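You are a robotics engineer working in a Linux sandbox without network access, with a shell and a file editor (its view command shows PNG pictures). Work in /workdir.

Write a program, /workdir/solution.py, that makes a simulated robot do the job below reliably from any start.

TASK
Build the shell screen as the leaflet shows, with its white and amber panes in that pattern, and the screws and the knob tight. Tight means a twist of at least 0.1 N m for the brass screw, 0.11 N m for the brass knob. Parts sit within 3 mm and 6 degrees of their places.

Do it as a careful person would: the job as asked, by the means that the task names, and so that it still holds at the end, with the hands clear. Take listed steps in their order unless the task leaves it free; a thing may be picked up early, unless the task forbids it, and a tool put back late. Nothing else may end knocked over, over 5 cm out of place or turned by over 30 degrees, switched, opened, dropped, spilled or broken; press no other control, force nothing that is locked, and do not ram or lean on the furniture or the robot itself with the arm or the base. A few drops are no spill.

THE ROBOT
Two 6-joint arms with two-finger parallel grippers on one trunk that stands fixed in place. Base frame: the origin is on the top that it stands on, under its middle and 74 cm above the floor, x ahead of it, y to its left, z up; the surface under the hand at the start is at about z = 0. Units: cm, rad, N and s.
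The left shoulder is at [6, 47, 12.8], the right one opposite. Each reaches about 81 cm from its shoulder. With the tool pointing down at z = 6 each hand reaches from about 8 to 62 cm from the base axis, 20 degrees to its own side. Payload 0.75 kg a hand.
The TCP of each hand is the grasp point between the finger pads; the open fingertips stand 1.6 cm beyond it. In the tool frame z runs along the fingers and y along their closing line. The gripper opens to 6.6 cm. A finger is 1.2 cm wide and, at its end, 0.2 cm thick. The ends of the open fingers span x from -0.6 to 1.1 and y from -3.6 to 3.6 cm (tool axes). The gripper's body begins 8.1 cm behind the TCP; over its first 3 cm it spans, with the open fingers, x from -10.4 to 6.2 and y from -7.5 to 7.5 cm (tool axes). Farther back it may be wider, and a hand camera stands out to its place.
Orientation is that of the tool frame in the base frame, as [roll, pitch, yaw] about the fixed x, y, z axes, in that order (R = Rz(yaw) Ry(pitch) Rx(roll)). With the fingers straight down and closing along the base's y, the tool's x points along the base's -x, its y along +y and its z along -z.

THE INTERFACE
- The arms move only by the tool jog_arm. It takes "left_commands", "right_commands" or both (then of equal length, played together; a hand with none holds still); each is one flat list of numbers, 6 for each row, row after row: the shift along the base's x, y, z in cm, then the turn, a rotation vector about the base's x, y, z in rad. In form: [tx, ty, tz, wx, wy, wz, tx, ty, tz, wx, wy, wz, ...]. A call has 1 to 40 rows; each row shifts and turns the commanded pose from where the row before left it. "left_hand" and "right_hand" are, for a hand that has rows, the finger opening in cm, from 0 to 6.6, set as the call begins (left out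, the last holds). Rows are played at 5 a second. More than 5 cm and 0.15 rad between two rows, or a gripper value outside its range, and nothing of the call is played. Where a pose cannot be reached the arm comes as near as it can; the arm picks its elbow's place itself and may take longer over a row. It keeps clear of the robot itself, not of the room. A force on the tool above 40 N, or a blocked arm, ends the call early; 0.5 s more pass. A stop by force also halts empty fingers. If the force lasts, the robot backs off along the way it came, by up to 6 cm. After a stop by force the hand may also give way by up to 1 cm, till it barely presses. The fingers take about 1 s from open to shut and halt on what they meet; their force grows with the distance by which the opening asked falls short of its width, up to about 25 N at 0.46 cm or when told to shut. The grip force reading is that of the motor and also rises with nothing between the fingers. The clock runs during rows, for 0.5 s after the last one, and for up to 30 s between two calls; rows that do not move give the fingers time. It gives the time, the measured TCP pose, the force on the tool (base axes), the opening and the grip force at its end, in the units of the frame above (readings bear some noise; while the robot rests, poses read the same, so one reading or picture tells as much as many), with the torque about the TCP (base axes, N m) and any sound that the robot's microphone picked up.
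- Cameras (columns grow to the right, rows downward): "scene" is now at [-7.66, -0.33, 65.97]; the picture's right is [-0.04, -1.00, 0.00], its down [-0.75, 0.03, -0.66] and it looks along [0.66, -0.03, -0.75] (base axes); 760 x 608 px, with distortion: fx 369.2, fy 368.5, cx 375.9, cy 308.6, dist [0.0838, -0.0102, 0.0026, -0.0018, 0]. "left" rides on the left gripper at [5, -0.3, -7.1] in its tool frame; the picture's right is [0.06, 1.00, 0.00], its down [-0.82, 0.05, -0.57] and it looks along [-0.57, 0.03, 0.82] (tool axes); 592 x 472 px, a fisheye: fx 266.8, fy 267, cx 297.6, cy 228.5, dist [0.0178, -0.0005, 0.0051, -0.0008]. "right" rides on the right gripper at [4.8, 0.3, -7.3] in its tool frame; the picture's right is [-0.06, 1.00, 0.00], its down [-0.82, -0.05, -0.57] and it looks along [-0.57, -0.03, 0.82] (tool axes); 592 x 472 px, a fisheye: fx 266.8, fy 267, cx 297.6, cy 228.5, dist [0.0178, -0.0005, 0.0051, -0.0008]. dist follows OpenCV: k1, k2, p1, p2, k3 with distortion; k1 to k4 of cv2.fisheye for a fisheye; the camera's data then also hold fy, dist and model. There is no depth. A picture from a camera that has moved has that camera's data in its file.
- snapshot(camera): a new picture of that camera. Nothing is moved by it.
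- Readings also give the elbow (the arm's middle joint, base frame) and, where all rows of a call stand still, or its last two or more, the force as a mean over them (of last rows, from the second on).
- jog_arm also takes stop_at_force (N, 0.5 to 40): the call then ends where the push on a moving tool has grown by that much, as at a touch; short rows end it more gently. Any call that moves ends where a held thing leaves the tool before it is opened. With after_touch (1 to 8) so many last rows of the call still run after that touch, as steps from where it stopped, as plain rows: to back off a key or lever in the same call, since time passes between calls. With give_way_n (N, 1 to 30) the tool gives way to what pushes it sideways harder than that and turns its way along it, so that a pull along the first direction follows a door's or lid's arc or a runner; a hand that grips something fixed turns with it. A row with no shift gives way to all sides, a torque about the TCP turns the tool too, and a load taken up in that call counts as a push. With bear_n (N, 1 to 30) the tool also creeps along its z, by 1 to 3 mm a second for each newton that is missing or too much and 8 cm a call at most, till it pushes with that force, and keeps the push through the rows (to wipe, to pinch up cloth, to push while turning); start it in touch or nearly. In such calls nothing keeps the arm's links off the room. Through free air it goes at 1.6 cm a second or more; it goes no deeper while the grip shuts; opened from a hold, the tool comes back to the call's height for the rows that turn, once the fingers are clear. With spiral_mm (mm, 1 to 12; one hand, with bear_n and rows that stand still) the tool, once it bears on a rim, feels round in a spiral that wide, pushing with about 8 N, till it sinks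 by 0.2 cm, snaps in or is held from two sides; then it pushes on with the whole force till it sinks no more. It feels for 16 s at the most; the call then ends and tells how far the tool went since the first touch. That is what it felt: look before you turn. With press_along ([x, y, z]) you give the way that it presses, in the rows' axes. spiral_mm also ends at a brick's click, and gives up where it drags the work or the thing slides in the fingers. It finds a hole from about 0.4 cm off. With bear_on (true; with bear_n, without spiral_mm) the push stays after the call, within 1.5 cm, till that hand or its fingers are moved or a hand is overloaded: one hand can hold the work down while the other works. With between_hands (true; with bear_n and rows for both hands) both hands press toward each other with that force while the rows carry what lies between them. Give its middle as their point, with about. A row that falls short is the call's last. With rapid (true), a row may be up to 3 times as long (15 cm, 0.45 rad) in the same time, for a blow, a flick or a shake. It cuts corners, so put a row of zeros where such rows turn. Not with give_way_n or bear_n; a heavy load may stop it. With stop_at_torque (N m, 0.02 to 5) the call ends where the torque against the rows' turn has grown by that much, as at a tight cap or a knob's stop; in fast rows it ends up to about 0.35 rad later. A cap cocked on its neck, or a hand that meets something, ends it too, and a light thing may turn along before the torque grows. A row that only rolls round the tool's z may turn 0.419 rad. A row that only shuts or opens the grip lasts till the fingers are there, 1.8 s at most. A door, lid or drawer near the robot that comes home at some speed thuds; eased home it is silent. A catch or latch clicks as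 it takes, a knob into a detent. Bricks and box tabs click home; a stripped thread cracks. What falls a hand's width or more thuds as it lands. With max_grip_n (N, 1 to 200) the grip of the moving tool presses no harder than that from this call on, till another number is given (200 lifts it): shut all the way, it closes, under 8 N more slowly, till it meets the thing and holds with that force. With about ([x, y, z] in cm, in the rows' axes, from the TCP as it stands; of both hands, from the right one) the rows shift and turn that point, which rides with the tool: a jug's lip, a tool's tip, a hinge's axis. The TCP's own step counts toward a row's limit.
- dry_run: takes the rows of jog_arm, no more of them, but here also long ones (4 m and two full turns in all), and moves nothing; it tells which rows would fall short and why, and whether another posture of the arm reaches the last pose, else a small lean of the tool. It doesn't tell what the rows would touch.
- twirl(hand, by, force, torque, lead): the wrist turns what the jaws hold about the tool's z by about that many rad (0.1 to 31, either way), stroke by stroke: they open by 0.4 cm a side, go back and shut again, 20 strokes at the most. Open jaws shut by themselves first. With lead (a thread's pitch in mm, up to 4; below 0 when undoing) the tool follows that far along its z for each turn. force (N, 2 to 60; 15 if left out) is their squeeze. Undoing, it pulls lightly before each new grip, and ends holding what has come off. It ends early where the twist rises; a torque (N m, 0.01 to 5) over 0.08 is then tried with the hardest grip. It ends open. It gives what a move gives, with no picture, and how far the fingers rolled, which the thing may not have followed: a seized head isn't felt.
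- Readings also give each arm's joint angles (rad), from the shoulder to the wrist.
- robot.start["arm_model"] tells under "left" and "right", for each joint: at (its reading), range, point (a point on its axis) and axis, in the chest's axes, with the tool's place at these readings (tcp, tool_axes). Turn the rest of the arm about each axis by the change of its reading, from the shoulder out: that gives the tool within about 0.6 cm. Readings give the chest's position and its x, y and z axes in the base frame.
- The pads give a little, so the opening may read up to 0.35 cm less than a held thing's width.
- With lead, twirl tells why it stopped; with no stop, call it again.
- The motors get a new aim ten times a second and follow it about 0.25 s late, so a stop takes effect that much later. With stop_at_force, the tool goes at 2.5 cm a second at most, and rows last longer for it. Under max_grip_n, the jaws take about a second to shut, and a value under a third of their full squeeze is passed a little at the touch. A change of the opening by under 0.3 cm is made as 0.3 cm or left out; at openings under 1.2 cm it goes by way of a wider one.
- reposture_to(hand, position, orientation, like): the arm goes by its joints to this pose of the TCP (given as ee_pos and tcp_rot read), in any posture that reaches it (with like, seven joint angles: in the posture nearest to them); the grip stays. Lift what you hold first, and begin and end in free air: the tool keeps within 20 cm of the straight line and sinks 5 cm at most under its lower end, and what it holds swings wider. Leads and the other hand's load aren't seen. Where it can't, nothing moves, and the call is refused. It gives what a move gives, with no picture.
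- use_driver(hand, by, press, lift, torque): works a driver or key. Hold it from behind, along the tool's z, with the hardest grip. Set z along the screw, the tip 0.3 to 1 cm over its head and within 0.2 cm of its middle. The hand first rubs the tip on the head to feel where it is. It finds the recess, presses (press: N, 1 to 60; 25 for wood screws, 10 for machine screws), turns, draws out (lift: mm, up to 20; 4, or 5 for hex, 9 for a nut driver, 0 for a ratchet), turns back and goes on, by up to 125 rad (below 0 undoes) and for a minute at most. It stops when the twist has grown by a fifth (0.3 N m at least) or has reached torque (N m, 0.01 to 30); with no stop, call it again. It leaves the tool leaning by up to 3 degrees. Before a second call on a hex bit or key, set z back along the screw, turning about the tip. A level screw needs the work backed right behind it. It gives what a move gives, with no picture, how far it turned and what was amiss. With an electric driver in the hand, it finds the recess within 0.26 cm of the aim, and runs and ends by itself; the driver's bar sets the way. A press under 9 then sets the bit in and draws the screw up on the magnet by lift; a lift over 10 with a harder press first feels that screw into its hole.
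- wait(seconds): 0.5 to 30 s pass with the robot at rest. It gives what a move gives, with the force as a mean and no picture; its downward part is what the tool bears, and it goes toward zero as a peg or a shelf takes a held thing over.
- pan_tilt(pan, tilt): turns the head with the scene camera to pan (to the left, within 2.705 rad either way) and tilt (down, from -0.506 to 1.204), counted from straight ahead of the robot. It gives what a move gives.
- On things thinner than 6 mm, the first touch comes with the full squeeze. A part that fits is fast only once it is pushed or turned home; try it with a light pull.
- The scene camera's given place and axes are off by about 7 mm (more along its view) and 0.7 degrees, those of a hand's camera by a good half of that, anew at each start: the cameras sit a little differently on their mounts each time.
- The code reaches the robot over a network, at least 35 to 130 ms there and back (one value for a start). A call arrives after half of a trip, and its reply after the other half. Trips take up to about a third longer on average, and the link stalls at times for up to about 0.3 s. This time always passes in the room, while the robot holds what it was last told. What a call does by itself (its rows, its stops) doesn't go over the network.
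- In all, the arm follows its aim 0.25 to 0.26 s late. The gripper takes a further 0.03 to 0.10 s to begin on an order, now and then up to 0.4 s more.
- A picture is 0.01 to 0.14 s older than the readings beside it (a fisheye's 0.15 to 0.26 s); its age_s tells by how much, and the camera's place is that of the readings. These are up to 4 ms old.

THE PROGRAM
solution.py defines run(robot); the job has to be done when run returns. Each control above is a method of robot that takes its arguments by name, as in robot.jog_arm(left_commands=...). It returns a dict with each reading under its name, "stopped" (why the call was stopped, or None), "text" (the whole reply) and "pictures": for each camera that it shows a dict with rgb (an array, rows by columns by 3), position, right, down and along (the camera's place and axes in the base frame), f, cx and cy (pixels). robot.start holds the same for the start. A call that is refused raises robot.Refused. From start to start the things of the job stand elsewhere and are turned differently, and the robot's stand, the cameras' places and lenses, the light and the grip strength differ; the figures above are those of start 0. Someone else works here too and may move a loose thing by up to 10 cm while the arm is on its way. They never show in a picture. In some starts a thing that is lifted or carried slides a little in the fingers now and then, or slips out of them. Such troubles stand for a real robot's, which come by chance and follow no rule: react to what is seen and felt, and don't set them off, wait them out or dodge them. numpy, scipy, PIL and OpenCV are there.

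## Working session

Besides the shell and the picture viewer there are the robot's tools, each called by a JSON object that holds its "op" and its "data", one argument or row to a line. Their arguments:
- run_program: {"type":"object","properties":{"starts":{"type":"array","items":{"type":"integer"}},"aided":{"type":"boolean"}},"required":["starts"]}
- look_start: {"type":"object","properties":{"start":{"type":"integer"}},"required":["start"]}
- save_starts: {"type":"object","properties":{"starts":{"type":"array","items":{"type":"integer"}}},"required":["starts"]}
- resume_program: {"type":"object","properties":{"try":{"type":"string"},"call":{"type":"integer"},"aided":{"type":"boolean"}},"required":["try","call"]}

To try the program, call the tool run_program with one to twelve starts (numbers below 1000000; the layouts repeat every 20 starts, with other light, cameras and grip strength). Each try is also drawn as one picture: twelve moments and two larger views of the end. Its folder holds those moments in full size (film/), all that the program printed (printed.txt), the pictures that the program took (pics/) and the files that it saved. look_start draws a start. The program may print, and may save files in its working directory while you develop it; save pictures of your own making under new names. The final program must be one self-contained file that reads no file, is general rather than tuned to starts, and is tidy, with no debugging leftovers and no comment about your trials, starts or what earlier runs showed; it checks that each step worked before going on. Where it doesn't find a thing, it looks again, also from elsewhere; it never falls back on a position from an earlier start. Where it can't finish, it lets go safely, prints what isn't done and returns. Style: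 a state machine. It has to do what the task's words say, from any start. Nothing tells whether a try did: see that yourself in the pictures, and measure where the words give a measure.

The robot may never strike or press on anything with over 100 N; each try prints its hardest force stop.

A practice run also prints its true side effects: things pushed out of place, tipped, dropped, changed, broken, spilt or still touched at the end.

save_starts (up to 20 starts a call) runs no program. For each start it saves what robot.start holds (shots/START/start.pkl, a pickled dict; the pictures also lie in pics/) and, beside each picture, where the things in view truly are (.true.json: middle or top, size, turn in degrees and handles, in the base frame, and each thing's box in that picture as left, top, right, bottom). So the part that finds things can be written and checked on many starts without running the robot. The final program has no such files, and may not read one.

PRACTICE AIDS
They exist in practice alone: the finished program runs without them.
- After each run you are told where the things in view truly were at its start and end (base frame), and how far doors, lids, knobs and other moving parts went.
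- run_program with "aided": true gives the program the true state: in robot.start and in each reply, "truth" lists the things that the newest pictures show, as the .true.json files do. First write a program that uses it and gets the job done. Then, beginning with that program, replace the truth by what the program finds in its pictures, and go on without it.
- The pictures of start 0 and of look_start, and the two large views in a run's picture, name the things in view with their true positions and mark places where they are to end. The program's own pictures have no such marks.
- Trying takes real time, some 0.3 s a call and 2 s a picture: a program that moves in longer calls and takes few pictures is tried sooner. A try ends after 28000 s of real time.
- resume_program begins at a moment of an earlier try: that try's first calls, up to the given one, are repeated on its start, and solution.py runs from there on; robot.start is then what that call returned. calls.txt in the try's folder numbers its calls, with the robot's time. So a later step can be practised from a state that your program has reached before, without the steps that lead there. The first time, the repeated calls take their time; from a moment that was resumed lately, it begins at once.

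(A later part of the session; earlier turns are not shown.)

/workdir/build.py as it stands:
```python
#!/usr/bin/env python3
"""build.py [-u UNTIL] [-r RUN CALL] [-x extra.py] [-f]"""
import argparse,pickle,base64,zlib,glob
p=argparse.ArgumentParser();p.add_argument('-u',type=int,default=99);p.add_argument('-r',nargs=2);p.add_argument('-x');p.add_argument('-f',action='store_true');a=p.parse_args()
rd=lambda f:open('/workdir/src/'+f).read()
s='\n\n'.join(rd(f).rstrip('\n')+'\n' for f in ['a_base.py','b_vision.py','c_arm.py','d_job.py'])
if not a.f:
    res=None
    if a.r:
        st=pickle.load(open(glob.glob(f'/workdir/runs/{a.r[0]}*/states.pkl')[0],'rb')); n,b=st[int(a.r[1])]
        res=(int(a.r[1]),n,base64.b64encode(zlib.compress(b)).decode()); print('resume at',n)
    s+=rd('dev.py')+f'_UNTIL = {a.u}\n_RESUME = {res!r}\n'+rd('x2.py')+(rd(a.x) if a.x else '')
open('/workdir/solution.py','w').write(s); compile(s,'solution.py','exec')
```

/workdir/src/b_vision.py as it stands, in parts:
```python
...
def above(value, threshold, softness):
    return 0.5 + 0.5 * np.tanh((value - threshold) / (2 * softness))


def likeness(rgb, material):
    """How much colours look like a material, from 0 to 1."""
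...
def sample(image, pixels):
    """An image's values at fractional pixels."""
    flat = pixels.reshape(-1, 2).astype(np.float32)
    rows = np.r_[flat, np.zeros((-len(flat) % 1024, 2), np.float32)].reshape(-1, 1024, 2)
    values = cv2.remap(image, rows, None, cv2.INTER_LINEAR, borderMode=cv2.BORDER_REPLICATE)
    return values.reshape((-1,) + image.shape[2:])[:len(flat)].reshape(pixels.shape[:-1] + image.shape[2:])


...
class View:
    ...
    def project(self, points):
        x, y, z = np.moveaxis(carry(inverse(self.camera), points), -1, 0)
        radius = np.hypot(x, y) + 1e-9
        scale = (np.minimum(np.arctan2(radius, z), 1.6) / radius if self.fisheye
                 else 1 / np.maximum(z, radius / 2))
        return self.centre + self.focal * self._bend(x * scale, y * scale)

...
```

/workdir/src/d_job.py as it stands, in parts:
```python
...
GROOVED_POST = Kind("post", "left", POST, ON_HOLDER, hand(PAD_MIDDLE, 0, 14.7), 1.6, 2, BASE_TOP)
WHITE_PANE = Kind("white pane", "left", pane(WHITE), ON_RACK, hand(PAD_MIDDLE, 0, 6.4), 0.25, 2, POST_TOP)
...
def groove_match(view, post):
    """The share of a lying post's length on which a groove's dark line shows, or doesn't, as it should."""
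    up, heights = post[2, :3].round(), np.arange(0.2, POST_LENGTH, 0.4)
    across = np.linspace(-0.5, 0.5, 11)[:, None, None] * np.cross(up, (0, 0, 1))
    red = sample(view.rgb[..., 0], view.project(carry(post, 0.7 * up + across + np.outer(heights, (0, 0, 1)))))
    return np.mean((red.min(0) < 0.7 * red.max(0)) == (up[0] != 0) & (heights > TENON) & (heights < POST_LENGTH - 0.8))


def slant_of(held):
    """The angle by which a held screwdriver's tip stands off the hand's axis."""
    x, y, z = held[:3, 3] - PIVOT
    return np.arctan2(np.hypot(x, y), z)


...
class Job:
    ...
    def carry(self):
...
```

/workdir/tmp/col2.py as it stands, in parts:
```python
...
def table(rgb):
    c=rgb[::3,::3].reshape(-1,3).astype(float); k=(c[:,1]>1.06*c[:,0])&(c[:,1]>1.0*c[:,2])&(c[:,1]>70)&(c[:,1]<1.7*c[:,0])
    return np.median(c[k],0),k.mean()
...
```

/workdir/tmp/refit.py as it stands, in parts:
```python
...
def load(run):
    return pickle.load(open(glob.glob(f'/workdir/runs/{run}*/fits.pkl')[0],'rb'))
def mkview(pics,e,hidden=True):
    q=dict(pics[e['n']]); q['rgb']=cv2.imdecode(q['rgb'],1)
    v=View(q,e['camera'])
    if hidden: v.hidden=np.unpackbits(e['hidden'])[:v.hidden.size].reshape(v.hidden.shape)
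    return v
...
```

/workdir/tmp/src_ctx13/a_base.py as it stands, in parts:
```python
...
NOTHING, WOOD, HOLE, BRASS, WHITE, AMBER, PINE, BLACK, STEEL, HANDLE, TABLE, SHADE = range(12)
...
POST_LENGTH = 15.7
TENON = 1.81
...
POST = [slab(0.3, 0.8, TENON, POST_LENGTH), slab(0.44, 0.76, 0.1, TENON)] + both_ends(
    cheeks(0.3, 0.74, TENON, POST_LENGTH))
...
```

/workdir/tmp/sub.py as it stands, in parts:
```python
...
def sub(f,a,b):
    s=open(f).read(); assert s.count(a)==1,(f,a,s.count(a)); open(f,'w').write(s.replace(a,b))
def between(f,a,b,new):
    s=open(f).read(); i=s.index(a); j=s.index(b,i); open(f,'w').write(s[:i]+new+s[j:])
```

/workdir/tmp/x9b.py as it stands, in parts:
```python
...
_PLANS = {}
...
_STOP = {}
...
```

```bash
cd /workdir && sed -n 109,120p runs/043_start0/printed.txt | cut -c1-200; sed -n 219,232p runs/043_start0/printed.txt | cut -c1-200; sed -n 105,112p runs/043_start3/printed.txt | cut -c1-200; sed -n 281,289p runs/045_start0/printed.txt | cut -c1-200; python3 tmp/fv.py 045 293 333
```

```text
== #90 t=209 GRASP step 0 white pane frame (23.74,-3.17,0.01|0.0,0.0,-16.1)
   #91 left -> (12.31,17.84,5.03|-0.2,0.2,-61.1) err [0.03 -0.24 0.04|-0.0 -0.1 0.1] F [2.1, -4.1, -0.7] w 6.59 
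   #92 fit 1 score 0.98 at (12.12,18.16,0.13|0.2,0.1,28.8) moved [-0.01 0.01 0.00|0.0 -0.1 -0.0] sd [0.01 0.01 0.02|0.3 0.3 0.2]
   #93 left -> (12.30,17.85,2.83|-0.1,0.2,-61.2) err [-0.02 -0.15 0.18|-0.1 0.1 -0.0] F [-0.1, -3.4, -0.3] w 6.59 
   #94 left -> (12.30,17.85,2.03|-0.1,0.2,-61.2) err [0.04 -0.04 0.06|0.0 0.0 0.0] F [1.2, -2.0, 0.9] w 6.59 
   #95 left -> (12.30,17.85,1.33|-0.1,0.2,-61.2) err [0.06 -0.15 0.25|-0.0 0.0 0.1] F [0.9, -2.3, 8.1] w 6.59 T
   #96 grip (0, 12) w 5.92 force 11.6
   #97 left -> (12.35,17.66,5.58|-0.1,0.0,-61.0) err [-0.09 0.20 -0.01|0.2 -0.0 0.1] F [1.9, -0.7, -0.4] w 5.92 
   #98 fit 1 score 0.97 at (10.54,20.95,4.25|90.2,-0.1,29.0) moved [0.01 -0.04 0.05|-0.0 -0.1 0.2] sd [0.01 0.02 0.01|0.2 0.1 0.3]
   #98 find_held held (-3.47,0.01,-1.36|90.0,-0.2,89.9) 
== #98 t=222 PARK step 0 white pane frame (23.74,-3.17,0.01|0.0,0.0,-16.1)
== #98 t=222 HAND_OVER step 0 white pane frame (23.74,-3.17,0.01|0.0,0.0,-16.1)
== #176 t=417 GRASP step 1 amber pane frame (22.98,-3.12,0.03|0.0,0.0,-16.1)
   #177 left -> (17.45,14.80,5.76|-0.1,6.1,-102.7) err [-0.03 -0.03 -0.03|-0.1 -0.0 -0.0] F [1.1, -2.0, 1.5] w 6.57 
   #178 fit 1 score 0.95 at (17.58,15.41,0.84|14.6,0.1,-12.7) moved [0.00 -0.00 -0.01|-0.1 0.0 -0.0] sd [0.01 0.01 0.02|0.3 0.3 0.2]
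   #179 left -> (17.45,14.81,3.55|-0.1,6.0,-102.8) err [-0.05 -0.15 -0.06|-0.2 -0.1 0.2] F [2.6, -5.2, -0.3] w 6.57 
   #180 left -> (17.45,14.81,2.75|-0.1,6.0,-102.8) err [-0.03 -0.15 -0.00|0.0 -0.1 0.0] F [0.4, -4.8, 0.5] w 6.57 
   #181 left -> (17.45,14.81,2.75|-0.1,6.0,-102.8) err [-0.01 -0.12 -0.02|0.0 -0.1 0.0] F [0.8, -3.7, 0.8] w 6.57 
   #182 left -> (17.45,14.81,2.75|-0.1,6.0,-102.8) err [-0.04 -0.01 -0.11|0.0 -0.0 -0.1] F [2.7, -5.9, 0.6] w 6.57 
   #183 left -> (17.45,14.81,2.05|-0.1,6.0,-102.8) err [-0.05 -0.02 -0.04|-0.1 0.0 -0.1] F [2.2, -3.5, 0.3] w 6.57 T
   #184 grip (0, 12) w 5.92 force 12.0
   #185 left -> (17.40,14.82,6.01|-0.1,6.0,-102.9) err [0.08 0.23 -0.11|0.3 0.0 -0.1] F [-1.4, 1.0, -2.6] w 5.92 
   #186 fit 1 score 0.88 at (18.21,18.45,5.58|104.6,0.1,-12.8) moved [-0.01 -0.04 0.13|-0.4 0.3 0.2] sd [0.01 0.02 0.01|0.2 0.1 0.4]
   #186 find_held held (-3.34,-0.01,-0.71|98.3,-0.2,90.3) 
== #186 t=433 PARK step 1 amber pane frame (22.98,-3.12,0.03|0.0,0.0,-16.1)
== #186 t=433 HAND_OVER step 1 amber pane frame (22.98,-3.12,0.03|0.0,0.0,-16.1)
== #85 t=197 GRASP step 0 screw frame (23.17,3.04,0.00|-0.0,0.0,15.4)
   #86 right -> (13.90,-17.06,4.70|-0.0,-17.2,91.2) err [0.01 0.10 -0.05|0.0 0.0 0.1] F [2.3, 3.3, -0.7] w 2.6 
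   #87 fit 2 score 0.92 at (13.83,-16.28,-0.20|-0.0,-0.0,91.4) moved [0.06 0.06 0.03|-0.0 -0.0 0.1] sd [0.05 0.01 0.07|0.4 0.4 0.9]
   #88 right -> (13.84,-17.00,2.53|-0.0,-17.2,91.4) err [0.08 0.11 -0.02|0.3 0.1 -0.1] F [-0.5, 3.7, -2.3] w 2.6 
   #89 right -> (13.84,-17.00,1.73|-0.0,-17.2,91.4) err [0.06 0.10 0.07|0.1 -0.1 -0.2] F [0.7, -1.3, 5.8] w 2.63 
   #90 right -> (13.84,-17.00,1.73|-0.0,-17.2,91.4) err [0.06 0.09 0.08|0.2 -0.1 -0.2] F [0.0, -0.8, 1.7] w 2.63 
   #91 right -> (13.84,-17.00,1.73|-0.0,-17.2,91.4) err [0.05 0.09 0.07|0.3 -0.0 -0.0] F [1.0, 4.1, 1.1] w 2.6 
   #92 jog_arm STOP stopped in row 6 (right hand): the force on the tool passed its limit at 45 N (the readings are from after the 
== #331 t=784 GRASP step 2 white pane frame (23.32,-3.32,-0.00|0.0,-0.0,-14.4)
   #332 left -> (31.88,13.01,5.25|-0.2,-0.3,-75.8) err [0.10 -0.28 -0.12|-0.1 -0.1 0.2] F [5.8, -6.4, 0.3] w 6.57 
   #333 fit 1 score 0.68 at (31.80,13.30,0.11|-0.3,0.2,14.2) moved [-0.00 -0.04 0.01|0.0 0.0 -0.0] sd [0.01 0.01 0.03|0.4 0.4 0.2]
   #334 left -> (31.89,12.97,3.06|-0.2,-0.3,-75.8) err [0.01 -0.04 0.11|-0.1 -0.1 -0.1] F [-0.7, -0.1, -1.8] w 6.57 
   #335 left -> (31.89,12.97,2.26|-0.2,-0.3,-75.8) err [-0.02 -0.02 -0.01|0.2 0.1 0.0] F [1.9, -1.5, -0.9] w 6.57 
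   #336 left -> (31.87,12.95,2.01|-0.2,-0.1,-75.8) err [-0.10 0.08 -0.01|0.1 0.2 0.0] F [-4.2, 4.7, -2.1] w 6.57 T
   #337 left -> (31.87,12.95,1.76|-0.2,-0.1,-75.8) err [0.02 -0.11 0.23|-0.3 -0.2 0.1] F [2.3, -2.5, 3.9] w 6.57 T
   #338 grip (0, 12) w 0.0 force 7.1
GRASP: the fingers missed the white pane
```

View /workdir/tmp/a.png

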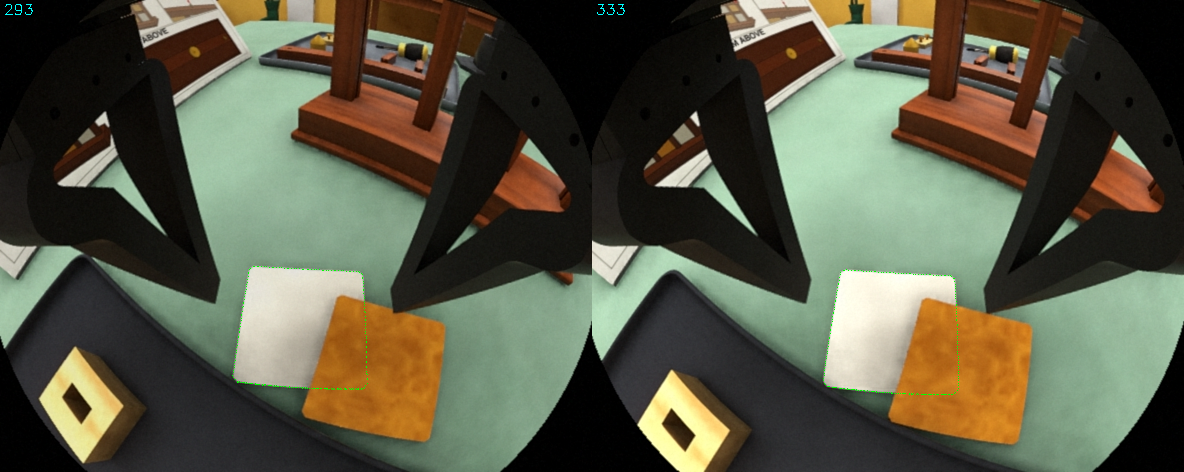

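```bash
cd /workdir && grep -nE "best_lie|^==" runs/045_start0/printed.txt | cut -c1-150 | head -120; cat tmp/refit.py
```

```text
1:== #148 t=317 SEARCH step 2 white pane frame (23.06,2.84,0.01|-0.1,-0.0,16.3)
3:   #150 best_lie [True] 0.52 (22.71,-24.77,0.17|5.2,-0.3,77.4)
4:   #150 best_lie [True] 0.61 (21.45,-36.90,0.08|-0.3,1.0,-8.4)
5:   #150 best_lie [True] 0.33 (34.92,34.68,0.16|-0.1,1.6,21.3)
6:   #150 best_lie [True] 0.20 (26.53,36.29,0.21|-0.9,-0.8,-66.3)
7:   #150 best_lie [True] 0.26 (39.61,-26.74,0.22|-0.2,1.5,2.7)
8:   #150 best_lie [True] 0.47 (22.13,-31.42,0.21|-0.0,-0.6,82.7)
11:   #152 best_lie [True] 0.50 (21.10,-36.38,0.23|-0.3,0.9,-7.6)
14:   #154 best_lie [True] 0.69 (22.64,-24.20,-0.42|5.6,-1.9,82.8)
18:   #156 best_lie [True] 0.31 (22.29,-24.29,-0.53|6.2,-1.7,81.3)
21:   #158 best_lie [True] 0.40 (21.74,-31.24,-0.02|1.3,0.5,83.4)
24:   #160 best_lie [True] 0.35 (35.90,33.45,0.16|0.8,0.5,9.1)
26:   #160 best_lie [True] 0.19 (3.40,-0.63,0.24|-1.1,1.7,54.8)
29:   #162 best_lie [True] 0.42 (39.20,-31.32,0.28|-1.0,-2.2,7.7)
31:   #162 best_lie [True] 0.42 (39.25,-34.63,0.12|0.7,-0.3,87.2)
33:   #162 best_lie [True] 0.48 (44.48,-38.69,0.16|-0.4,-0.3,-41.9)
35:   #162 best_lie [True] 0.20 (45.62,-28.23,0.21|-0.2,0.9,-62.5)
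39:   #165 best_lie [True] 0.21 (42.85,-38.85,-0.30|-1.1,-0.2,-36.7)
42:   #167 best_lie [True] 0.39 (37.72,-34.26,-0.42|2.8,-0.1,81.5)
45:   #169 best_lie [True] 0.21 (39.30,-31.56,0.23|-1.7,-2.2,11.2)
48:   #171 best_lie [True] 0.23 (34.84,31.56,0.23|-0.4,0.3,34.8)
50:   #171 best_lie [True] 0.21 (25.71,32.77,0.19|-0.1,0.3,-53.9)
53:   #174 best_lie [True] 0.52 (22.71,-24.76,0.16|5.3,0.0,77.1)
54:   #174 best_lie [True] 0.59 (21.45,-36.90,0.08|-0.2,1.0,-8.4)
55:   #174 best_lie [True] 0.23 (26.51,36.29,0.20|-1.5,-0.8,-66.5)
56:   #174 best_lie [True] 0.29 (35.00,34.73,0.19|-0.7,0.8,22.4)
57:   #174 best_lie [True] 0.26 (39.59,-26.69,0.21|-0.3,1.6,2.9)
58:   #174 best_lie [True] 0.48 (21.99,-31.92,0.22|2.0,-2.0,84.8)
61:   #176 best_lie [True] 0.55 (21.13,-36.41,0.15|-1.0,0.9,-7.2)
64:   #178 best_lie [True] 0.65 (22.63,-24.28,-0.32|6.5,-1.6,82.6)
68:   #180 best_lie [True] 0.30 (22.25,-24.50,-0.58|7.9,-1.4,80.8)
71:   #182 best_lie [True] 0.43 (21.74,-31.67,0.06|3.1,-1.3,84.3)
74:   #184 best_lie [True] 0.63 (22.77,-24.36,0.12|0.4,9.5,-8.3)
76:   #184 best_lie [True] 0.58 (21.50,-36.94,0.03|-1.4,-0.3,83.4)
78:   #184 best_lie [True] 0.30 (40.17,-26.52,0.26|-0.8,-0.1,-88.4)
80:   #184 best_lie [True] 0.19 (3.26,0.64,0.24|0.9,1.3,-56.5)
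82:   #184 best_lie [True] 0.52 (37.40,-35.58,0.18|-3.6,0.4,-14.8)
84:   #184 best_lie [True] 0.40 (21.94,-31.08,0.13|1.5,7.3,-4.3)
87:   #186 best_lie [True] 0.65 (22.60,-24.27,-0.15|1.9,10.2,-6.2)
91:   #188 best_lie [True] 0.35 (22.43,-24.31,0.09|-0.5,5.2,-6.3)
94:   #190 best_lie [True] 0.42 (21.22,-36.79,0.13|-1.7,0.2,87.2)
97:   #192 best_lie [True] 0.27 (37.31,-35.71,0.27|-4.7,0.5,-9.7)
100:   #194 best_lie [True] 0.54 (22.51,-24.37,0.21|-0.7,0.3,-7.9)
102:   #194 best_lie [True] 0.50 (20.82,-36.76,0.09|0.2,-0.7,82.0)
104:   #194 best_lie [True] 0.31 (39.54,-26.52,0.24|-1.1,-0.3,-92.3)
106:   #194 best_lie [True] 0.40 (21.54,-31.55,0.18|-0.3,0.7,82.6)
108:   #194 best_lie [True] 0.38 (44.08,-26.51,0.22|-1.0,1.5,81.1)
111:   #196 best_lie [True] 0.53 (22.71,-24.15,-0.52|0.6,1.8,-7.7)
114:   #198 best_lie [True] 0.54 (21.10,-36.39,0.22|0.9,-0.7,82.6)
117:   #200 best_lie [True] 0.45 (22.48,-24.10,0.18|0.1,-0.2,-9.4)
119:   #200 best_lie [True] 0.45 (21.02,-36.45,0.20|0.4,0.6,82.5)
121:   #200 best_lie [True] 0.25 (21.78,-31.43,0.15|0.6,-0.2,87.3)
123:   #200 best_lie [True] 0.54 (43.63,-40.04,0.08|1.6,0.7,80.7)
125:   #200 best_lie [True] 0.38 (39.76,-26.70,0.17|-2.5,1.3,-88.1)
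128:   #202 best_lie [True] 0.53 (42.63,-39.78,-0.32|3.4,0.9,81.3)
131:   #204 best_lie [True] 0.53 (21.11,-36.38,0.17|2.0,0.4,82.5)
134:   #206 best_lie [True] 0.41 (22.53,-24.34,-0.07|1.0,-0.5,-9.0)
135:== #206 t=433 SWEEP step 2 white pane frame (23.06,2.84,0.01|-0.1,-0.0,16.3)
196:== #270 t=634 RECOVER step 2 white pane frame (22.81,2.51,0.01|-0.1,0.0,14.9)
199:== #273 t=638 PARK step 2 white pane frame (22.66,2.67,-0.00|-0.0,-0.0,15.2)
200:== #273 t=638 SEARCH step 2 white pane frame (22.66,2.67,-0.00|-0.0,-0.0,15.2)
201:   #274 best_lie [True] 0.96 (30.51,12.49,0.15|-1.1,-3.3,-73.0)
202:   #274 best_lie [True] 0.48 (22.63,-24.74,0.21|4.8,-0.2,77.3)
203:   #274 best_lie [True] 0.56 (21.44,-36.90,0.08|-0.3,-0.7,82.3)
204:   #274 best_lie [True] 0.26 (26.52,36.93,0.23|-1.3,-0.5,-65.2)
205:   #274 best_lie [True] 0.29 (34.79,35.37,0.16|-1.9,-0.1,-69.4)
206:   #274 best_lie [True] 0.32 (39.65,-26.73,0.23|-0.1,0.8,2.6)
209:   #276 best_lie [True] 0.96 (30.30,12.51,0.72|0.2,-6.5,-74.4)
225:   #290 best_lie [True] 0.72 (30.34,12.43,0.15|0.2,0.2,-73.6)
228:== #291 t=684 GRASP step 2 white pane frame (22.83,-3.09,0.00|0.0,-0.0,-15.0)
237:== #298 t=699 RECOVER step 2 white pane frame (22.83,-3.09,0.00|0.0,-0.0,-15.0)
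241:== #302 t=709 PARK step 2 white pane frame (22.88,-3.18,-0.00|-0.0,-0.0,-14.9)
252:== #312 t=736 SEARCH step 2 white pane frame (23.07,2.44,-0.01|0.0,0.0,15.5)
253:   #313 best_lie [True] 0.58 (31.76,13.29,0.10|-1.3,1.8,13.3)
254:   #313 best_lie [True] 0.50 (22.60,-24.74,0.19|4.7,-0.0,77.3)
255:   #313 best_lie [True] 0.53 (21.40,-36.93,0.08|0.4,-1.0,82.2)
256:   #313 best_lie [True] 0.29 (35.13,36.26,0.17|0.3,0.5,23.5)
257:   #313 best_lie [True] 0.30 (26.33,37.72,0.21|-0.2,1.6,-66.7)
258:   #313 best_lie [True] 0.26 (39.50,-26.78,0.20|-0.2,1.4,2.7)
261:   #315 best_lie [True] 0.77 (31.87,13.33,0.17|-1.0,2.5,14.2)
278:   #330 best_lie [True] 0.72 (31.79,13.34,0.10|-0.3,0.2,14.2)
281:== #331 t=784 GRASP step 2 white pane frame (23.32,-3.32,-0.00|0.0,-0.0,-14.4)
290:== #338 t=799 GIVE_UP step 2 white pane frame (23.32,-3.32,-0.00|0.0,-0.0,-14.4)
294:== #341 t=809 FINISH step 2 white pane frame (23.32,-3.32,-0.00|0.0,-0.0,-14.4)
"""offline refit helpers"""
import sys,pickle,glob,cv2,numpy as np
sys.path.insert(0,'/workdir')
src='\n'.join(open('/workdir/src/'+f).read() for f in ['a_base.py','b_vision.py','c_arm.py','d_job.py'])
exec(src,globals())
np.set_printoptions(precision=2,suppress=True,linewidth=200)
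def D(d): return f"[{d[0]:.2f} {d[1]:.2f} {d[2]:.2f}|{np.degrees(d[3]):.1f} {np.degrees(d[4]):.1f} {np.degrees(d[5]):.1f}]"
def load(run):
    return pickle.load(open(glob.glob(f'/workdir/runs/{run}*/fits.pkl')[0],'rb'))
def mkview(pics,e,hidden=True):
    q=dict(pics[e['n']]); q['rgb']=cv2.imdecode(q['rgb'],1)
    v=View(q,e['camera'])
    if hidden: v.hidden=np.unpackbits(e['hidden'])[:v.hidden.size].reshape(v.hidden.shape)
    return v
def others(e): return [(Shape(a,b),p) for a,b,p in e['others']]
def draw(v,sets,centre,half=40,z=6,g=1.3,mask=True):
    im=np.clip(v.rgb,0,255); im=(255*(im/255)**(1/g))
    if mask: im=im*np.where(v.hidden[...,None],[1,.7,.7],1)+v.hidden[...,None]*np.array([40,0,0])
    im=np.clip(im,0,255).astype(np.uint8)
    x0,y0=np.round(centre).astype(int)-half
    im=cv2.warpAffine(im,np.array([[z,0,-(x0-.5)*z-.5],[0,z,-(y0-.5)*z-.5]],float),(2*half*z,2*half*z),flags=cv2.INTER_CUBIC)
    for pts,c in sets:
        for x,y in ((pts-[x0,y0]+.5)*z-.5).round().astype(int): cv2.circle(im,(int(x),int(y)),1,c,-1)
    return np.ascontiguousarray(im[::-1,::-1] if v.fisheye else im)
def save(ims,c=3):
    H=max(i.shape[0] for i in ims);W=max(i.shape[1] for i in ims);c=min(c,len(ims))
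    M=np.zeros((H*((len(ims)+c-1)//c),W*c,3),np.uint8)
    for i,im in enumerate(ims): M[i//c*H:i//c*H+im.shape[0],i%c*W:i%c*W+im.shape[1]]=im
    cv2.imwrite('/workdir/tmp/a.png',M[...,::-1])
```

```bash
cd /workdir && cat > tmp/pf.py <<'EOF'
exec(open('/workdir/tmp/refit.py').read())
g=np.array([(x,y,0.25) for x in np.linspace(-2.4,2.4,7) for y in np.linspace(-2.4,2.4,7)])
for run in ['045_start0','043_start0','044_start0','041_start0','042_start0']:
    try: pics,log=load(run)
    except Exception as e: print(run,e); continue
    for e in log:
        pcs=e['shape'][0]
        if len(pcs)==1 and pcs[0][1] in (WHITE,AMBER) and np.ptp(pcs[0][0][:,2])<0.5 and e['score']>0.45:
            v=mkview(pics,e)
            c=sample(v.rgb,v.project(carry(e['pose'],g)))
            print(run,e['n'],'fish' if v.fisheye else 'head','W' if pcs[0][1]==WHITE else 'A','%.2f'%e['score'],e['pose'][:3,3].round(1),np.median(c,0).round(),'lik %.2f'%likeness(c,pcs[0][1]).mean())
EOF
python3 tmp/pf.py | head -90
```

```text
045_start0 150 head W 0.52 [ 22.7 -24.8   0.2] [119. 124. 128.] lik 0.74
045_start0 150 head W 0.61 [ 21.5 -36.9   0.1] [114. 118. 121.] lik 0.68
045_start0 150 head W 0.47 [ 22.1 -31.4   0.2] [123. 127. 132.] lik 0.75
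045_start0 152 fish W 0.50 [ 21.1 -36.4   0.2] [116. 121. 125.] lik 0.73
045_start0 154 fish W 0.69 [ 22.6 -24.2  -0.4] [113. 118. 123.] lik 0.68
045_start0 162 fish W 0.48 [ 44.5 -38.7   0.2] [120. 119. 116.] lik 0.43
045_start0 174 head W 0.52 [ 22.7 -24.8   0.2] [119. 124. 129.] lik 0.74
045_start0 174 head W 0.59 [ 21.4 -36.9   0.1] [113. 118. 122.] lik 0.68
045_start0 174 head W 0.48 [ 22.  -31.9   0.2] [121. 126. 131.] lik 0.76
045_start0 176 fish W 0.55 [ 21.1 -36.4   0.2] [115. 119. 125.] lik 0.74
045_start0 178 fish W 0.65 [ 22.6 -24.3  -0.3] [114. 117. 124.] lik 0.71
045_start0 184 fish W 0.63 [ 22.8 -24.4   0.1] [128. 132. 138.] lik 0.76
045_start0 184 fish W 0.58 [ 21.5 -36.9   0. ] [127. 132. 137.] lik 0.76
045_start0 184 fish W 0.52 [ 37.4 -35.6   0.2] [149. 154. 159.] lik 0.83
045_start0 186 fish W 0.65 [ 22.6 -24.3  -0.1] [111. 116. 121.] lik 0.69
045_start0 194 fish W 0.54 [ 22.5 -24.4   0.2] [105. 110. 114.] lik 0.63
045_start0 194 fish W 0.50 [ 20.8 -36.8   0.1] [106. 111. 115.] lik 0.64
045_start0 196 fish W 0.53 [ 22.7 -24.1  -0.5] [111. 117. 122.] lik 0.69
045_start0 198 fish W 0.54 [ 21.1 -36.4   0.2] [116. 121. 125.] lik 0.75
045_start0 200 fish W 0.54 [ 43.6 -40.    0.1] [120. 124. 122.] lik 0.46
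045_start0 202 fish W 0.53 [ 42.6 -39.8  -0.3] [112. 115. 109.] lik 0.41
045_start0 204 fish W 0.53 [ 21.1 -36.4   0.2] [117. 122. 126.] lik 0.72
045_start0 274 head W 0.96 [30.5 12.5  0.1] [238. 235. 226.] lik 0.95
045_start0 274 head W 0.48 [ 22.6 -24.7   0.2] [121. 125. 130.] lik 0.74
045_start0 274 head W 0.56 [ 21.4 -36.9   0.1] [112. 116. 121.] lik 0.68
045_start0 276 fish W 0.96 [30.3 12.5  0.7] [227. 227. 218.] lik 0.94
045_start0 290 fish W 0.72 [30.3 12.4  0.2] [249. 240. 220.] lik 0.73
045_start0 293 fish W 0.70 [30.4 12.4  0.1] [232. 221. 199.] lik 0.74
045_start0 313 head W 0.58 [31.8 13.3  0.1] [238. 234. 225.] lik 0.69
045_start0 313 head W 0.50 [ 22.6 -24.7   0.2] [119. 123. 129.] lik 0.76
045_start0 313 head W 0.53 [ 21.4 -36.9   0.1] [113. 117. 122.] lik 0.70
045_start0 315 fish W 0.77 [31.9 13.3  0.2] [227. 225. 214.] lik 0.68
045_start0 330 fish W 0.72 [31.8 13.3  0.1] [242. 231. 211.] lik 0.69
045_start0 333 fish W 0.68 [31.8 13.3  0.1] [224. 216. 195.] lik 0.69
043_start0 73 head W 0.97 [12.1 18.1  0.2] [235. 232. 222.] lik 0.95
043_start0 73 head W 0.49 [ 22.8 -24.7   0.2] [119. 124. 129.] lik 0.74
043_start0 73 head W 0.56 [ 21.7 -36.9   0.1] [114. 118. 122.] lik 0.68
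043_start0 73 head W 0.45 [ 22.3 -31.5   0.2] [123. 127. 132.] lik 0.75
043_start0 73 head W 0.51 [33.2 35.   0.2] [148. 124.  89.] lik 0.43
043_start0 75 fish W 0.98 [12.1 18.2  0.3] [240. 238. 230.] lik 0.94
043_start0 89 fish W 0.98 [12.1 18.2  0.1] [260. 250. 230.] lik 0.97
043_start0 92 fish W 0.98 [12.1 18.2  0.1] [255. 245. 225.] lik 0.97
043_start0 157 head A 0.87 [17.8 15.5  0.2] [236. 173.  60.] lik 0.93
043_start0 157 head A 0.57 [41.1 32.8  0.3] [132.  77.  26.] lik 0.71
043_start0 157 head A 0.55 [44.  32.1  0.1] [192. 140.  62.] lik 0.42
043_start0 159 fish A 0.95 [17.6 15.4  0.7] [242. 160.  40.] lik 0.98
043_start0 175 fish A 0.96 [17.6 15.4  0.8] [238. 146.  34.] lik 0.93
043_start0 178 fish A 0.95 [17.6 15.4  0.8] [221. 133.  32.] lik 0.92
```

```bash
cd /workdir && cat > tmp/e1.py <<'EOF'
exec(open('/workdir/tmp/sub.py').read())
between(J,'def groove_match(view, post):','def slant_of(held):','''def face_match(view, lie, place):
    """How well a lying part's upper face looks as it should, from 0 to 1.

    A white pane is brighter than the table. A post shows a dark line where a groove faces up.
    """
    if lie.name == WHITE_PANE.name:
        face = carry(place, list(itertools.product((-2, 0, 2), (-2, 0, 2), [0.25])))
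        return above(np.median(sample(view.rgb[..., 1], view.project(face))), 165, 8)
    if lie.name == GROOVED_POST.name:
        post, heights = place @ lie.lying, np.arange(0.2, POST_LENGTH, 0.4)
        up = post[2, :3].round()
        across = np.linspace(-0.5, 0.5, 11)[:, None, None] * np.cross(up, (0, 0, 1))
        red = sample(view.rgb[..., 0], view.project(carry(post, 0.7 * up + across + np.outer(heights, (0, 0, 1)))))
        grooved = (up[0] != 0) & (heights > TENON) & (heights < POST_LENGTH - 0.8)
        return np.mean((red.min(0) < 0.7 * red.max(0)) == grooved)
    return 1


''')
EOF
cat tmp/sub.py; python3 tmp/e1.py; grep -n -A22 "^def face_match" src/d_job.py | tail -8; grep -n "groove_match" -B6 -A3 src/d_job.py
```

```text
A,B,C,J='src/a_base.py','src/b_vision.py','src/c_arm.py','src/d_job.py'
def sub(f,a,b):
    s=open(f).read(); assert s.count(a)==1,(f,a,s.count(a)); open(f,'w').write(s.replace(a,b))
def between(f,a,b,new):
    s=open(f).read(); i=s.index(a); j=s.index(b,i); open(f,'w').write(s[:i]+new+s[j:])
157-    return 1
158-
159-
160-def slant_of(held):
161-    """The angle by which a held screwdriver's tip stands off the hand's axis."""
162-    x, y, z = held[:3, 3] - PIVOT
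163-    return np.arctan2(np.hypot(x, y), z)
164-
459-        for lie in LIES[self.kind.name]:
460-            length, width = lie.stand.footprint[:2]
461-            angles = np.minimum([0.015 * width, 0.015 * length, 0.8 / length], [0.09, 0.09, 0.3])
462-            for guess in place @ lie.stand.turns:
463-                found = fit(view, Shape(moved(lie.pieces, lie.lying)), guess, spread(shift, shift, rise, *angles),
464-                            [(self.screen, self.world.frame)])
465:                match = groove_match(view, found.pose @ lie.lying) if lie.pieces is POST else 1
466-                fits.append((found.score * match, found, lie))
467-        return max(fits, key=lambda each: each[0])[1:]
468-
```

```bash
cd /workdir && cat > tmp/e1.py <<'EOF'
exec(open('/workdir/tmp/sub.py').read())
sub(J,'''                match = groove_match(view, found.pose @ lie.lying) if lie.pieces is POST else 1
                fits.append((found.score * match, found, lie))
''','''                match = face_match(view, lie, found.pose)
                fits.append((found.score * match, found._replace(score=found.score * (match > 0.5)), lie))
''')
EOF
python3 tmp/e1.py
cat tmp/x9b.py | sed '/^_FAKE\[/d;/^_PLANS\[/d' > src/x9.py
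cat >> src/x9.py <<'EOF'
_PLANS[(33.73, 10.97, 23.17)] = [(0, 16, 17, 3, 0.25, 1.2), (2, 13, 22, 10, 0.15), (5, 14, -20, 5, 1.0, 0.4)]
_STOP[(33.73, 10.97, 23.17)] = 6
_PLANS[(33.05, 12.77, 23.2)] = [(11, 18, -17, 6, 1.0, 0.1), (12, 14, -18, 8, 0.3), (14, 16, -20, 5, 0.2)]
EOF
./build.py -x x9.py
```

```text
(no output)
```

{"op": "run_program", "data": {
  "starts": [0,3],
  "aided": true
}}

```text
start 0: the program ran to its end; ended at 917 s after 414 calls; force stops 0; side effects: none; picture: runs/046_start0/film.png
truly, at the start (base frame, cm): screen frame middle [34.3, 2.7, 8.4], turned -4.0 degrees; white pane middle [24.2, 33.4, 3.4], turned -100.0 degrees; amber pane middle [36.1, 31.3, 3.4], turned -100.0 degrees; white pane middle [28.2, 32.7, 3.4], turned -100.0 degrees; amber pane middle [40.0, 30.6, 3.4], turned -100.0 degrees; white pane middle [32.1, 32.0, 3.4], turned -100.0 degrees; amber pane middle [43.9, 29.9, 3.4], turned -100.0 degrees; grooved post middle [26.2, 21.9, 8.3], turned -100.0 degrees; grooved post middle [38.0, 19.8, 8.3], turned -100.0 degrees; cross bar middle [35.1, -28.7, 1.2], turned -94.0 degrees; cross bar middle [30.3, -28.1, 1.2], turned -103.0 degrees; cross bar middle [25.6, -27.4, 1.2], turned -96.0 degrees; top rail middle [34.0, -21.7, 1.9], turned -8.0 degrees; brass screw middle [41.7, -35.8, 1.4], turned -98.0 degrees; brass screw middle [41.3, -39.3, 1.4], turned -98.0 degrees; brass knob middle [42.0, -29.6, 1.8], turned -98.0 degrees
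truly, at the end (base frame, cm): screen frame middle [23.4, -3.3, 8.4], turned -14.0 degrees; white pane middle [16.9, -1.7, 6.0], turned -14.0 degrees; amber pane middle [35.8, 31.4, 3.4], turned -100.0 degrees; white pane middle [29.9, -4.9, 6.0], turned -13.0 degrees; white pane middle [31.8, 32.1, 3.4], turned -100.0 degrees; amber pane middle [23.4, -3.3, 6.0], turned -13.0 degrees; grooved post middle [20.1, -2.5, 8.9], turned -14.0 degrees; grooved post middle [26.6, -4.1, 8.9], turned -14.0 degrees; cross bar middle [16.9, -1.8, 9.8], turned 166.0 degrees; cross bar middle [11.7, -13.9, 0.6], turned 173.0 degrees; cross bar middle [25.6, -27.4, 1.2], turned -96.0 degrees; top rail middle [34.0, -21.7, 1.9], turned -8.0 degrees; brass screw middle [41.7, -35.8, 1.4], turned -98.0 degrees; brass screw middle [41.3, -39.3, 1.4], turned -98.0 degrees; brass knob middle [42.0, -29.6, 1.8], turned -98.0 degrees; stubby screwdriver middle [28.6, -35.9, 2.1], turned -8.0 degrees
|-0.0,-0.0,-13.8) moved [-0.01 0.02 0.01|-0.0 0.0 0.0] sd [0.01 0.02 0.02|0.1 0.1 0.1]
   #404 fit BAR score 0.00 at (16.94,-1.54,17.29|0.2,0.1,-13.9) moved [0.00 0.00 0.00|0.0 -0.0 0.0] sd [0.12 0.03 0.10|0.9 1.7 0.6]
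   #405 fit BAR score 0.86 at (16.95,-1.54,17.29|0.2,0.0,-13.9) moved [0.01 0.00 0.01|-0.0 -0.0 0.0] sd [0.04 0.03 0.03|0.8 0.8 0.6]
   #405 find_held held (-0.27,-0.01,-2.08|-0.5,0.4,-0.2) 
   #405 sight_both foot 0.00 -0.01 0.50 rot [ 0.21  0.08 -0.06] held [ 0.27 -0.01  2.08] 
   #405 aim [0 0] calls 5 foot 0.00 -0.01 0.50 rot [ 0.21  0.08 -0.06] held [ 0.27 -0.01  2.08] 
   #406 dip 1.20 (17.28,-1.43,18.35|-0.6,-0.4,-13.7) F [-0.4, -4.4, -3.2]
   #407 fit 24 score 0.84 at (23.51,-3.15,-0.01|-0.0,-0.0,-13.8) moved [0.01 0.01 -0.01|0.0 -0.0 0.0] sd [0.01 0.01 0.01|0.0 0.0 0.0]
   #408 fit 24 score 0.86 at (23.51,-3.16,0.00|-0.0,-0.0,-13.8) moved [0.00 -0.00 0.01|-0.0 0.0 -0.0] sd [0.01 0.02 0.02|0.1 0.1 0.1]
   #407 fit BAR score 0.00 at (17.05,-1.43,16.26|-1.0,-0.0,-13.9) moved [-0.00 -0.00 0.00|0.0 -0.0 0.0] sd [0.12 0.03 0.10|0.9 1.7 0.6]
   #408 fit BAR score 0.81 at (17.04,-1.42,16.25|-0.9,0.0,-13.9) moved [-0.01 0.00 -0.01|0.0 0.1 0.0] sd [0.06 0.03 0.03|0.8 0.7 0.6]
   #408 find_held held (-0.29,-0.01,-2.09|-0.4,0.4,-0.2) 
   #408 sight_both foot 0.05 0.13 -0.54 rot [-0.93  0.07 -0.1 ] held [ 0.29 -0.01  2.09] 
   #409 right -> (17.22,-1.61,13.19|0.4,-0.5,-13.6) err [-0.00 -0.07 -0.05|0.2 0.0 0.1] F [-0.5, -1.2, -2.7] w 1.09 T
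   #410 grip (2.65,) w 2.69 force 0.1
   #411 right -> (17.24,-1.67,21.00|0.5,-0.5,-13.5) err [-0.09 0.01 0.06|-0.1 -0.1 -0.2] F [0.7, 4.3, 1.8] w 2.69 
== #411 t=910 CHECK step 5 cross bar frame (23.51,-3.15,-0.01|-0.0,-0.0,-13.8)
   #412 right -> (22.00,-31.00,26.00|0.0,-0.0,34.4) err [-0.03 -0.06 -0.14|0.1 -0.5 -0.2] F [2.4, 3.6, 3.1] w 2.69 
   #413 left -> (20.78,14.00,16.51|0.0,-37.3,-103.8) err [0.12 -0.20 0.09|-0.2 -0.9 -0.0] F [3.4, -5.6, 1.4] w 6.49 
   #414 fit 24 score 0.80 at (23.46,-3.18,0.02|-0.1,-0.1,-13.9) moved [-0.04 -0.04 0.03|-0.0 -0.0 -0.1] sd [0.01 0.02 0.02|0.1 0.1 0.1]
   #414 fit BAR score 0.86 at (16.92,-1.54,9.00|0.0,-0.1,-13.9) moved [0.01 -0.00 0.03|0.0 -0.1 -0.0] sd [0.09 0.05 0.03|0.6 0.6 0.6]
Not done: fit the cross bar, fit the cross bar, fit the amber pane, fit the white pane, fit the amber pane, fit the top rail, fit the screw, fit the screw, tighten a screw with the screwdriver, tighten a screw with the screwdriver, put back the screwdriver, fit the knob
calls 414 real 885

start 3: the program ran to its end; ended at 1099 s after 560 calls; force stops 0; side effects: none; picture: runs/046_start3/film.png
truly, at the start (base frame, cm): screen frame middle [32.9, -2.7, 8.4], turned 91.0 degrees; white pane middle [22.3, 29.7, 3.4], turned -87.0 degrees; amber pane middle [34.2, 30.4, 3.4], turned -87.0 degrees; white pane middle [26.2, 29.9, 3.4], turned -87.0 degrees; amber pane middle [38.2, 30.6, 3.4], turned -87.0 degrees; white pane middle [30.2, 30.1, 3.4], turned -87.0 degrees; amber pane middle [42.2, 30.8, 3.4], turned -87.0 degrees; grooved post middle [26.9, 18.9, 8.3], turned -87.0 degrees; grooved post middle [38.9, 19.6, 8.3], turned -87.0 degrees; cross bar middle [34.6, -29.5, 1.2], turned -90.0 degrees; cross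 bar middle [29.8, -29.2, 1.2], turned -99.0 degrees; cross bar middle [25.0, -28.8, 1.2], turned -92.0 degrees; top rail middle [33.1, -22.6, 1.9], turned -4.0 degrees; brass screw middle [41.6, -36.2, 1.4], turned -94.0 degrees; brass screw middle [41.4, -39.7, 1.4], turned -94.0 degrees; brass knob middle [41.6, -30.0, 1.8], turned -94.0 degrees
truly, at the end (base frame, cm): screen frame middle [22.9, -2.8, 8.4], turned 164.0 degrees; white pane middle [16.4, -0.9, 6.0], turned -14.0 degrees; amber pane middle [29.4, -4.4, 13.6], turned -20.0 degrees; white pane middle [23.1, -2.4, 13.6], turned -16.0 degrees; amber pane middle [16.5, -0.8, 13.6], turned -12.0 degrees; white pane middle [29.3, -4.6, 6.0], turned -17.0 degrees; amber pane middle [22.9, -2.7, 6.0], turned -16.0 degrees; grooved post middle [19.7, -1.6, 8.9], turned -16.0 degrees; grooved post middle [26.2, -3.5, 8.9], turned -16.0 degrees; cross bar middle [29.4, -4.5, 9.8], turned 161.0 degrees; cross bar middle [23.0, -2.5, 9.8], turned 164.0 degrees; cross bar middle [16.5, -0.8, 9.8], turned 167.0 degrees; top rail middle [24.2, -3.0, 17.1], turned -17.0 degrees; brass screw middle [41.6, -36.2, 1.4], turned -94.0 degrees; brass screw middle [41.4, -39.7, 1.4], turned -94.0 degrees; brass knob middle [41.6, -30.0, 1.8], turned -94.0 degrees
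.6, -2.0, 2.0] w 6.47 
   #547 fit 33 score 0.73 at (22.95,-2.62,0.01|-0.0,-0.0,-15.5) moved [0.05 -0.04 0.01|-0.0 -0.0 0.1] sd [0.02 0.02 0.03|0.1 0.1 0.1]
   #547 fit RAIL score 0.72 at (22.93,-2.60,16.86|-0.6,-0.0,-15.7) moved [0.00 -0.00 0.71|-0.6 -0.0 -0.1] sd [0.08 0.05 0.03|0.4 0.3 0.5]
CHECK: the top rail is not quite home
== #547 t=1071 RECOVER step 11 top rail frame (22.94,-2.60,0.00|-0.0,-0.0,-15.5)
   #548 grip (6.6,) w 6.47 force 0.1
   #549 grip (6.6,) w 6.58 force 0.1
   #550 left -> (22.00,31.00,26.00|0.0,-0.0,-34.4) err [-0.05 -0.12 -0.17|-0.7 0.1 0.3] F [1.0, 1.3, -1.0] w 6.47 
== #551 t=1080 PARK step 11 top rail frame (22.89,-2.64,0.00|0.0,-0.0,-15.5)
== #551 t=1080 CHECK step 11 top rail frame (22.89,-2.64,0.00|0.0,-0.0,-15.5)
   #552 left -> (27.15,12.78,25.00|0.0,-37.2,-105.5) err [0.02 0.03 -0.16|0.4 -0.2 -0.0] F [-2.3, 0.7, -3.6] w 6.47 
   #553 fit 33 score 0.72 at (22.86,-2.58,-0.01|0.0,0.0,-15.5) moved [-0.04 0.05 -0.01|0.0 0.0 -0.0] sd [0.02 0.02 0.03|0.1 0.1 0.1]
   #553 fit RAIL score 0.75 at (22.88,-2.61,16.84|-0.5,0.2,-15.5) moved [0.00 -0.00 0.69|-0.5 0.2 -0.0] sd [0.09 0.05 0.02|0.4 0.3 0.6]
   #554 left -> (31.00,11.75,25.00|0.0,-37.2,-105.5) err [0.07 0.07 -0.03|0.3 0.1 0.0] F [2.0, -1.4, -1.2] w 6.47 
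   #555 fit 33 score 0.75 at (22.88,-2.60,-0.02|0.0,0.0,-15.6) moved [-0.00 0.01 -0.02|0.0 0.0 -0.1] sd [0.02 0.02 0.03|0.1 0.1 0.1]
   #555 fit RAIL score 0.72 at (22.86,-2.60,16.86|-0.7,0.2,-15.6) moved [-0.02 -0.00 0.72|-0.7 0.2 -0.0] sd [0.07 0.05 0.03|0.4 0.3 0.5]
   #556 left -> (23.33,13.88,25.00|-0.0,-37.3,-105.6) err [-0.09 0.13 0.28|-0.5 -0.6 0.3] F [2.2, -0.7, 0.1] w 6.47 
   #557 fit 33 score 0.74 at (22.94,-2.64,0.03|-0.0,-0.0,-15.5) moved [0.06 -0.02 0.03|-0.0 -0.0 0.0] sd [0.02 0.02 0.03|0.1 0.1 0.1]
   #557 fit RAIL score 0.68 at (22.93,-2.61,16.85|-0.6,-0.1,-15.6) moved [0.01 -0.00 0.71|-0.5 -0.1 -0.1] sd [0.09 0.05 0.03|0.4 0.3 0.5]
CHECK: the top rail is not quite home
== #557 t=1090 GIVE_UP step 11 top rail frame (22.92,-2.61,-0.00|-0.0,0.0,-15.6)
   #558 grip (6.6,) w 6.47 force 0.1
   #559 grip (6.6,) w 6.58 force 0.0
   #560 left -> (22.00,31.00,26.00|0.0,-0.0,-34.4) err [-0.11 -0.12 -0.14|-0.7 0.1 0.2] F [-1.5, 0.8, -3.5] w 6.47 
== #560 t=1099 FINISH step 11 top rail frame (22.92,-2.61,-0.00|-0.0,0.0,-15.6)
Not done: fit the top rail, fit the screw, fit the screw, tighten a screw with the screwdriver, tighten a screw with the screwdriver, put back the screwdriver, fit the knob
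calls 560 real 1179
```

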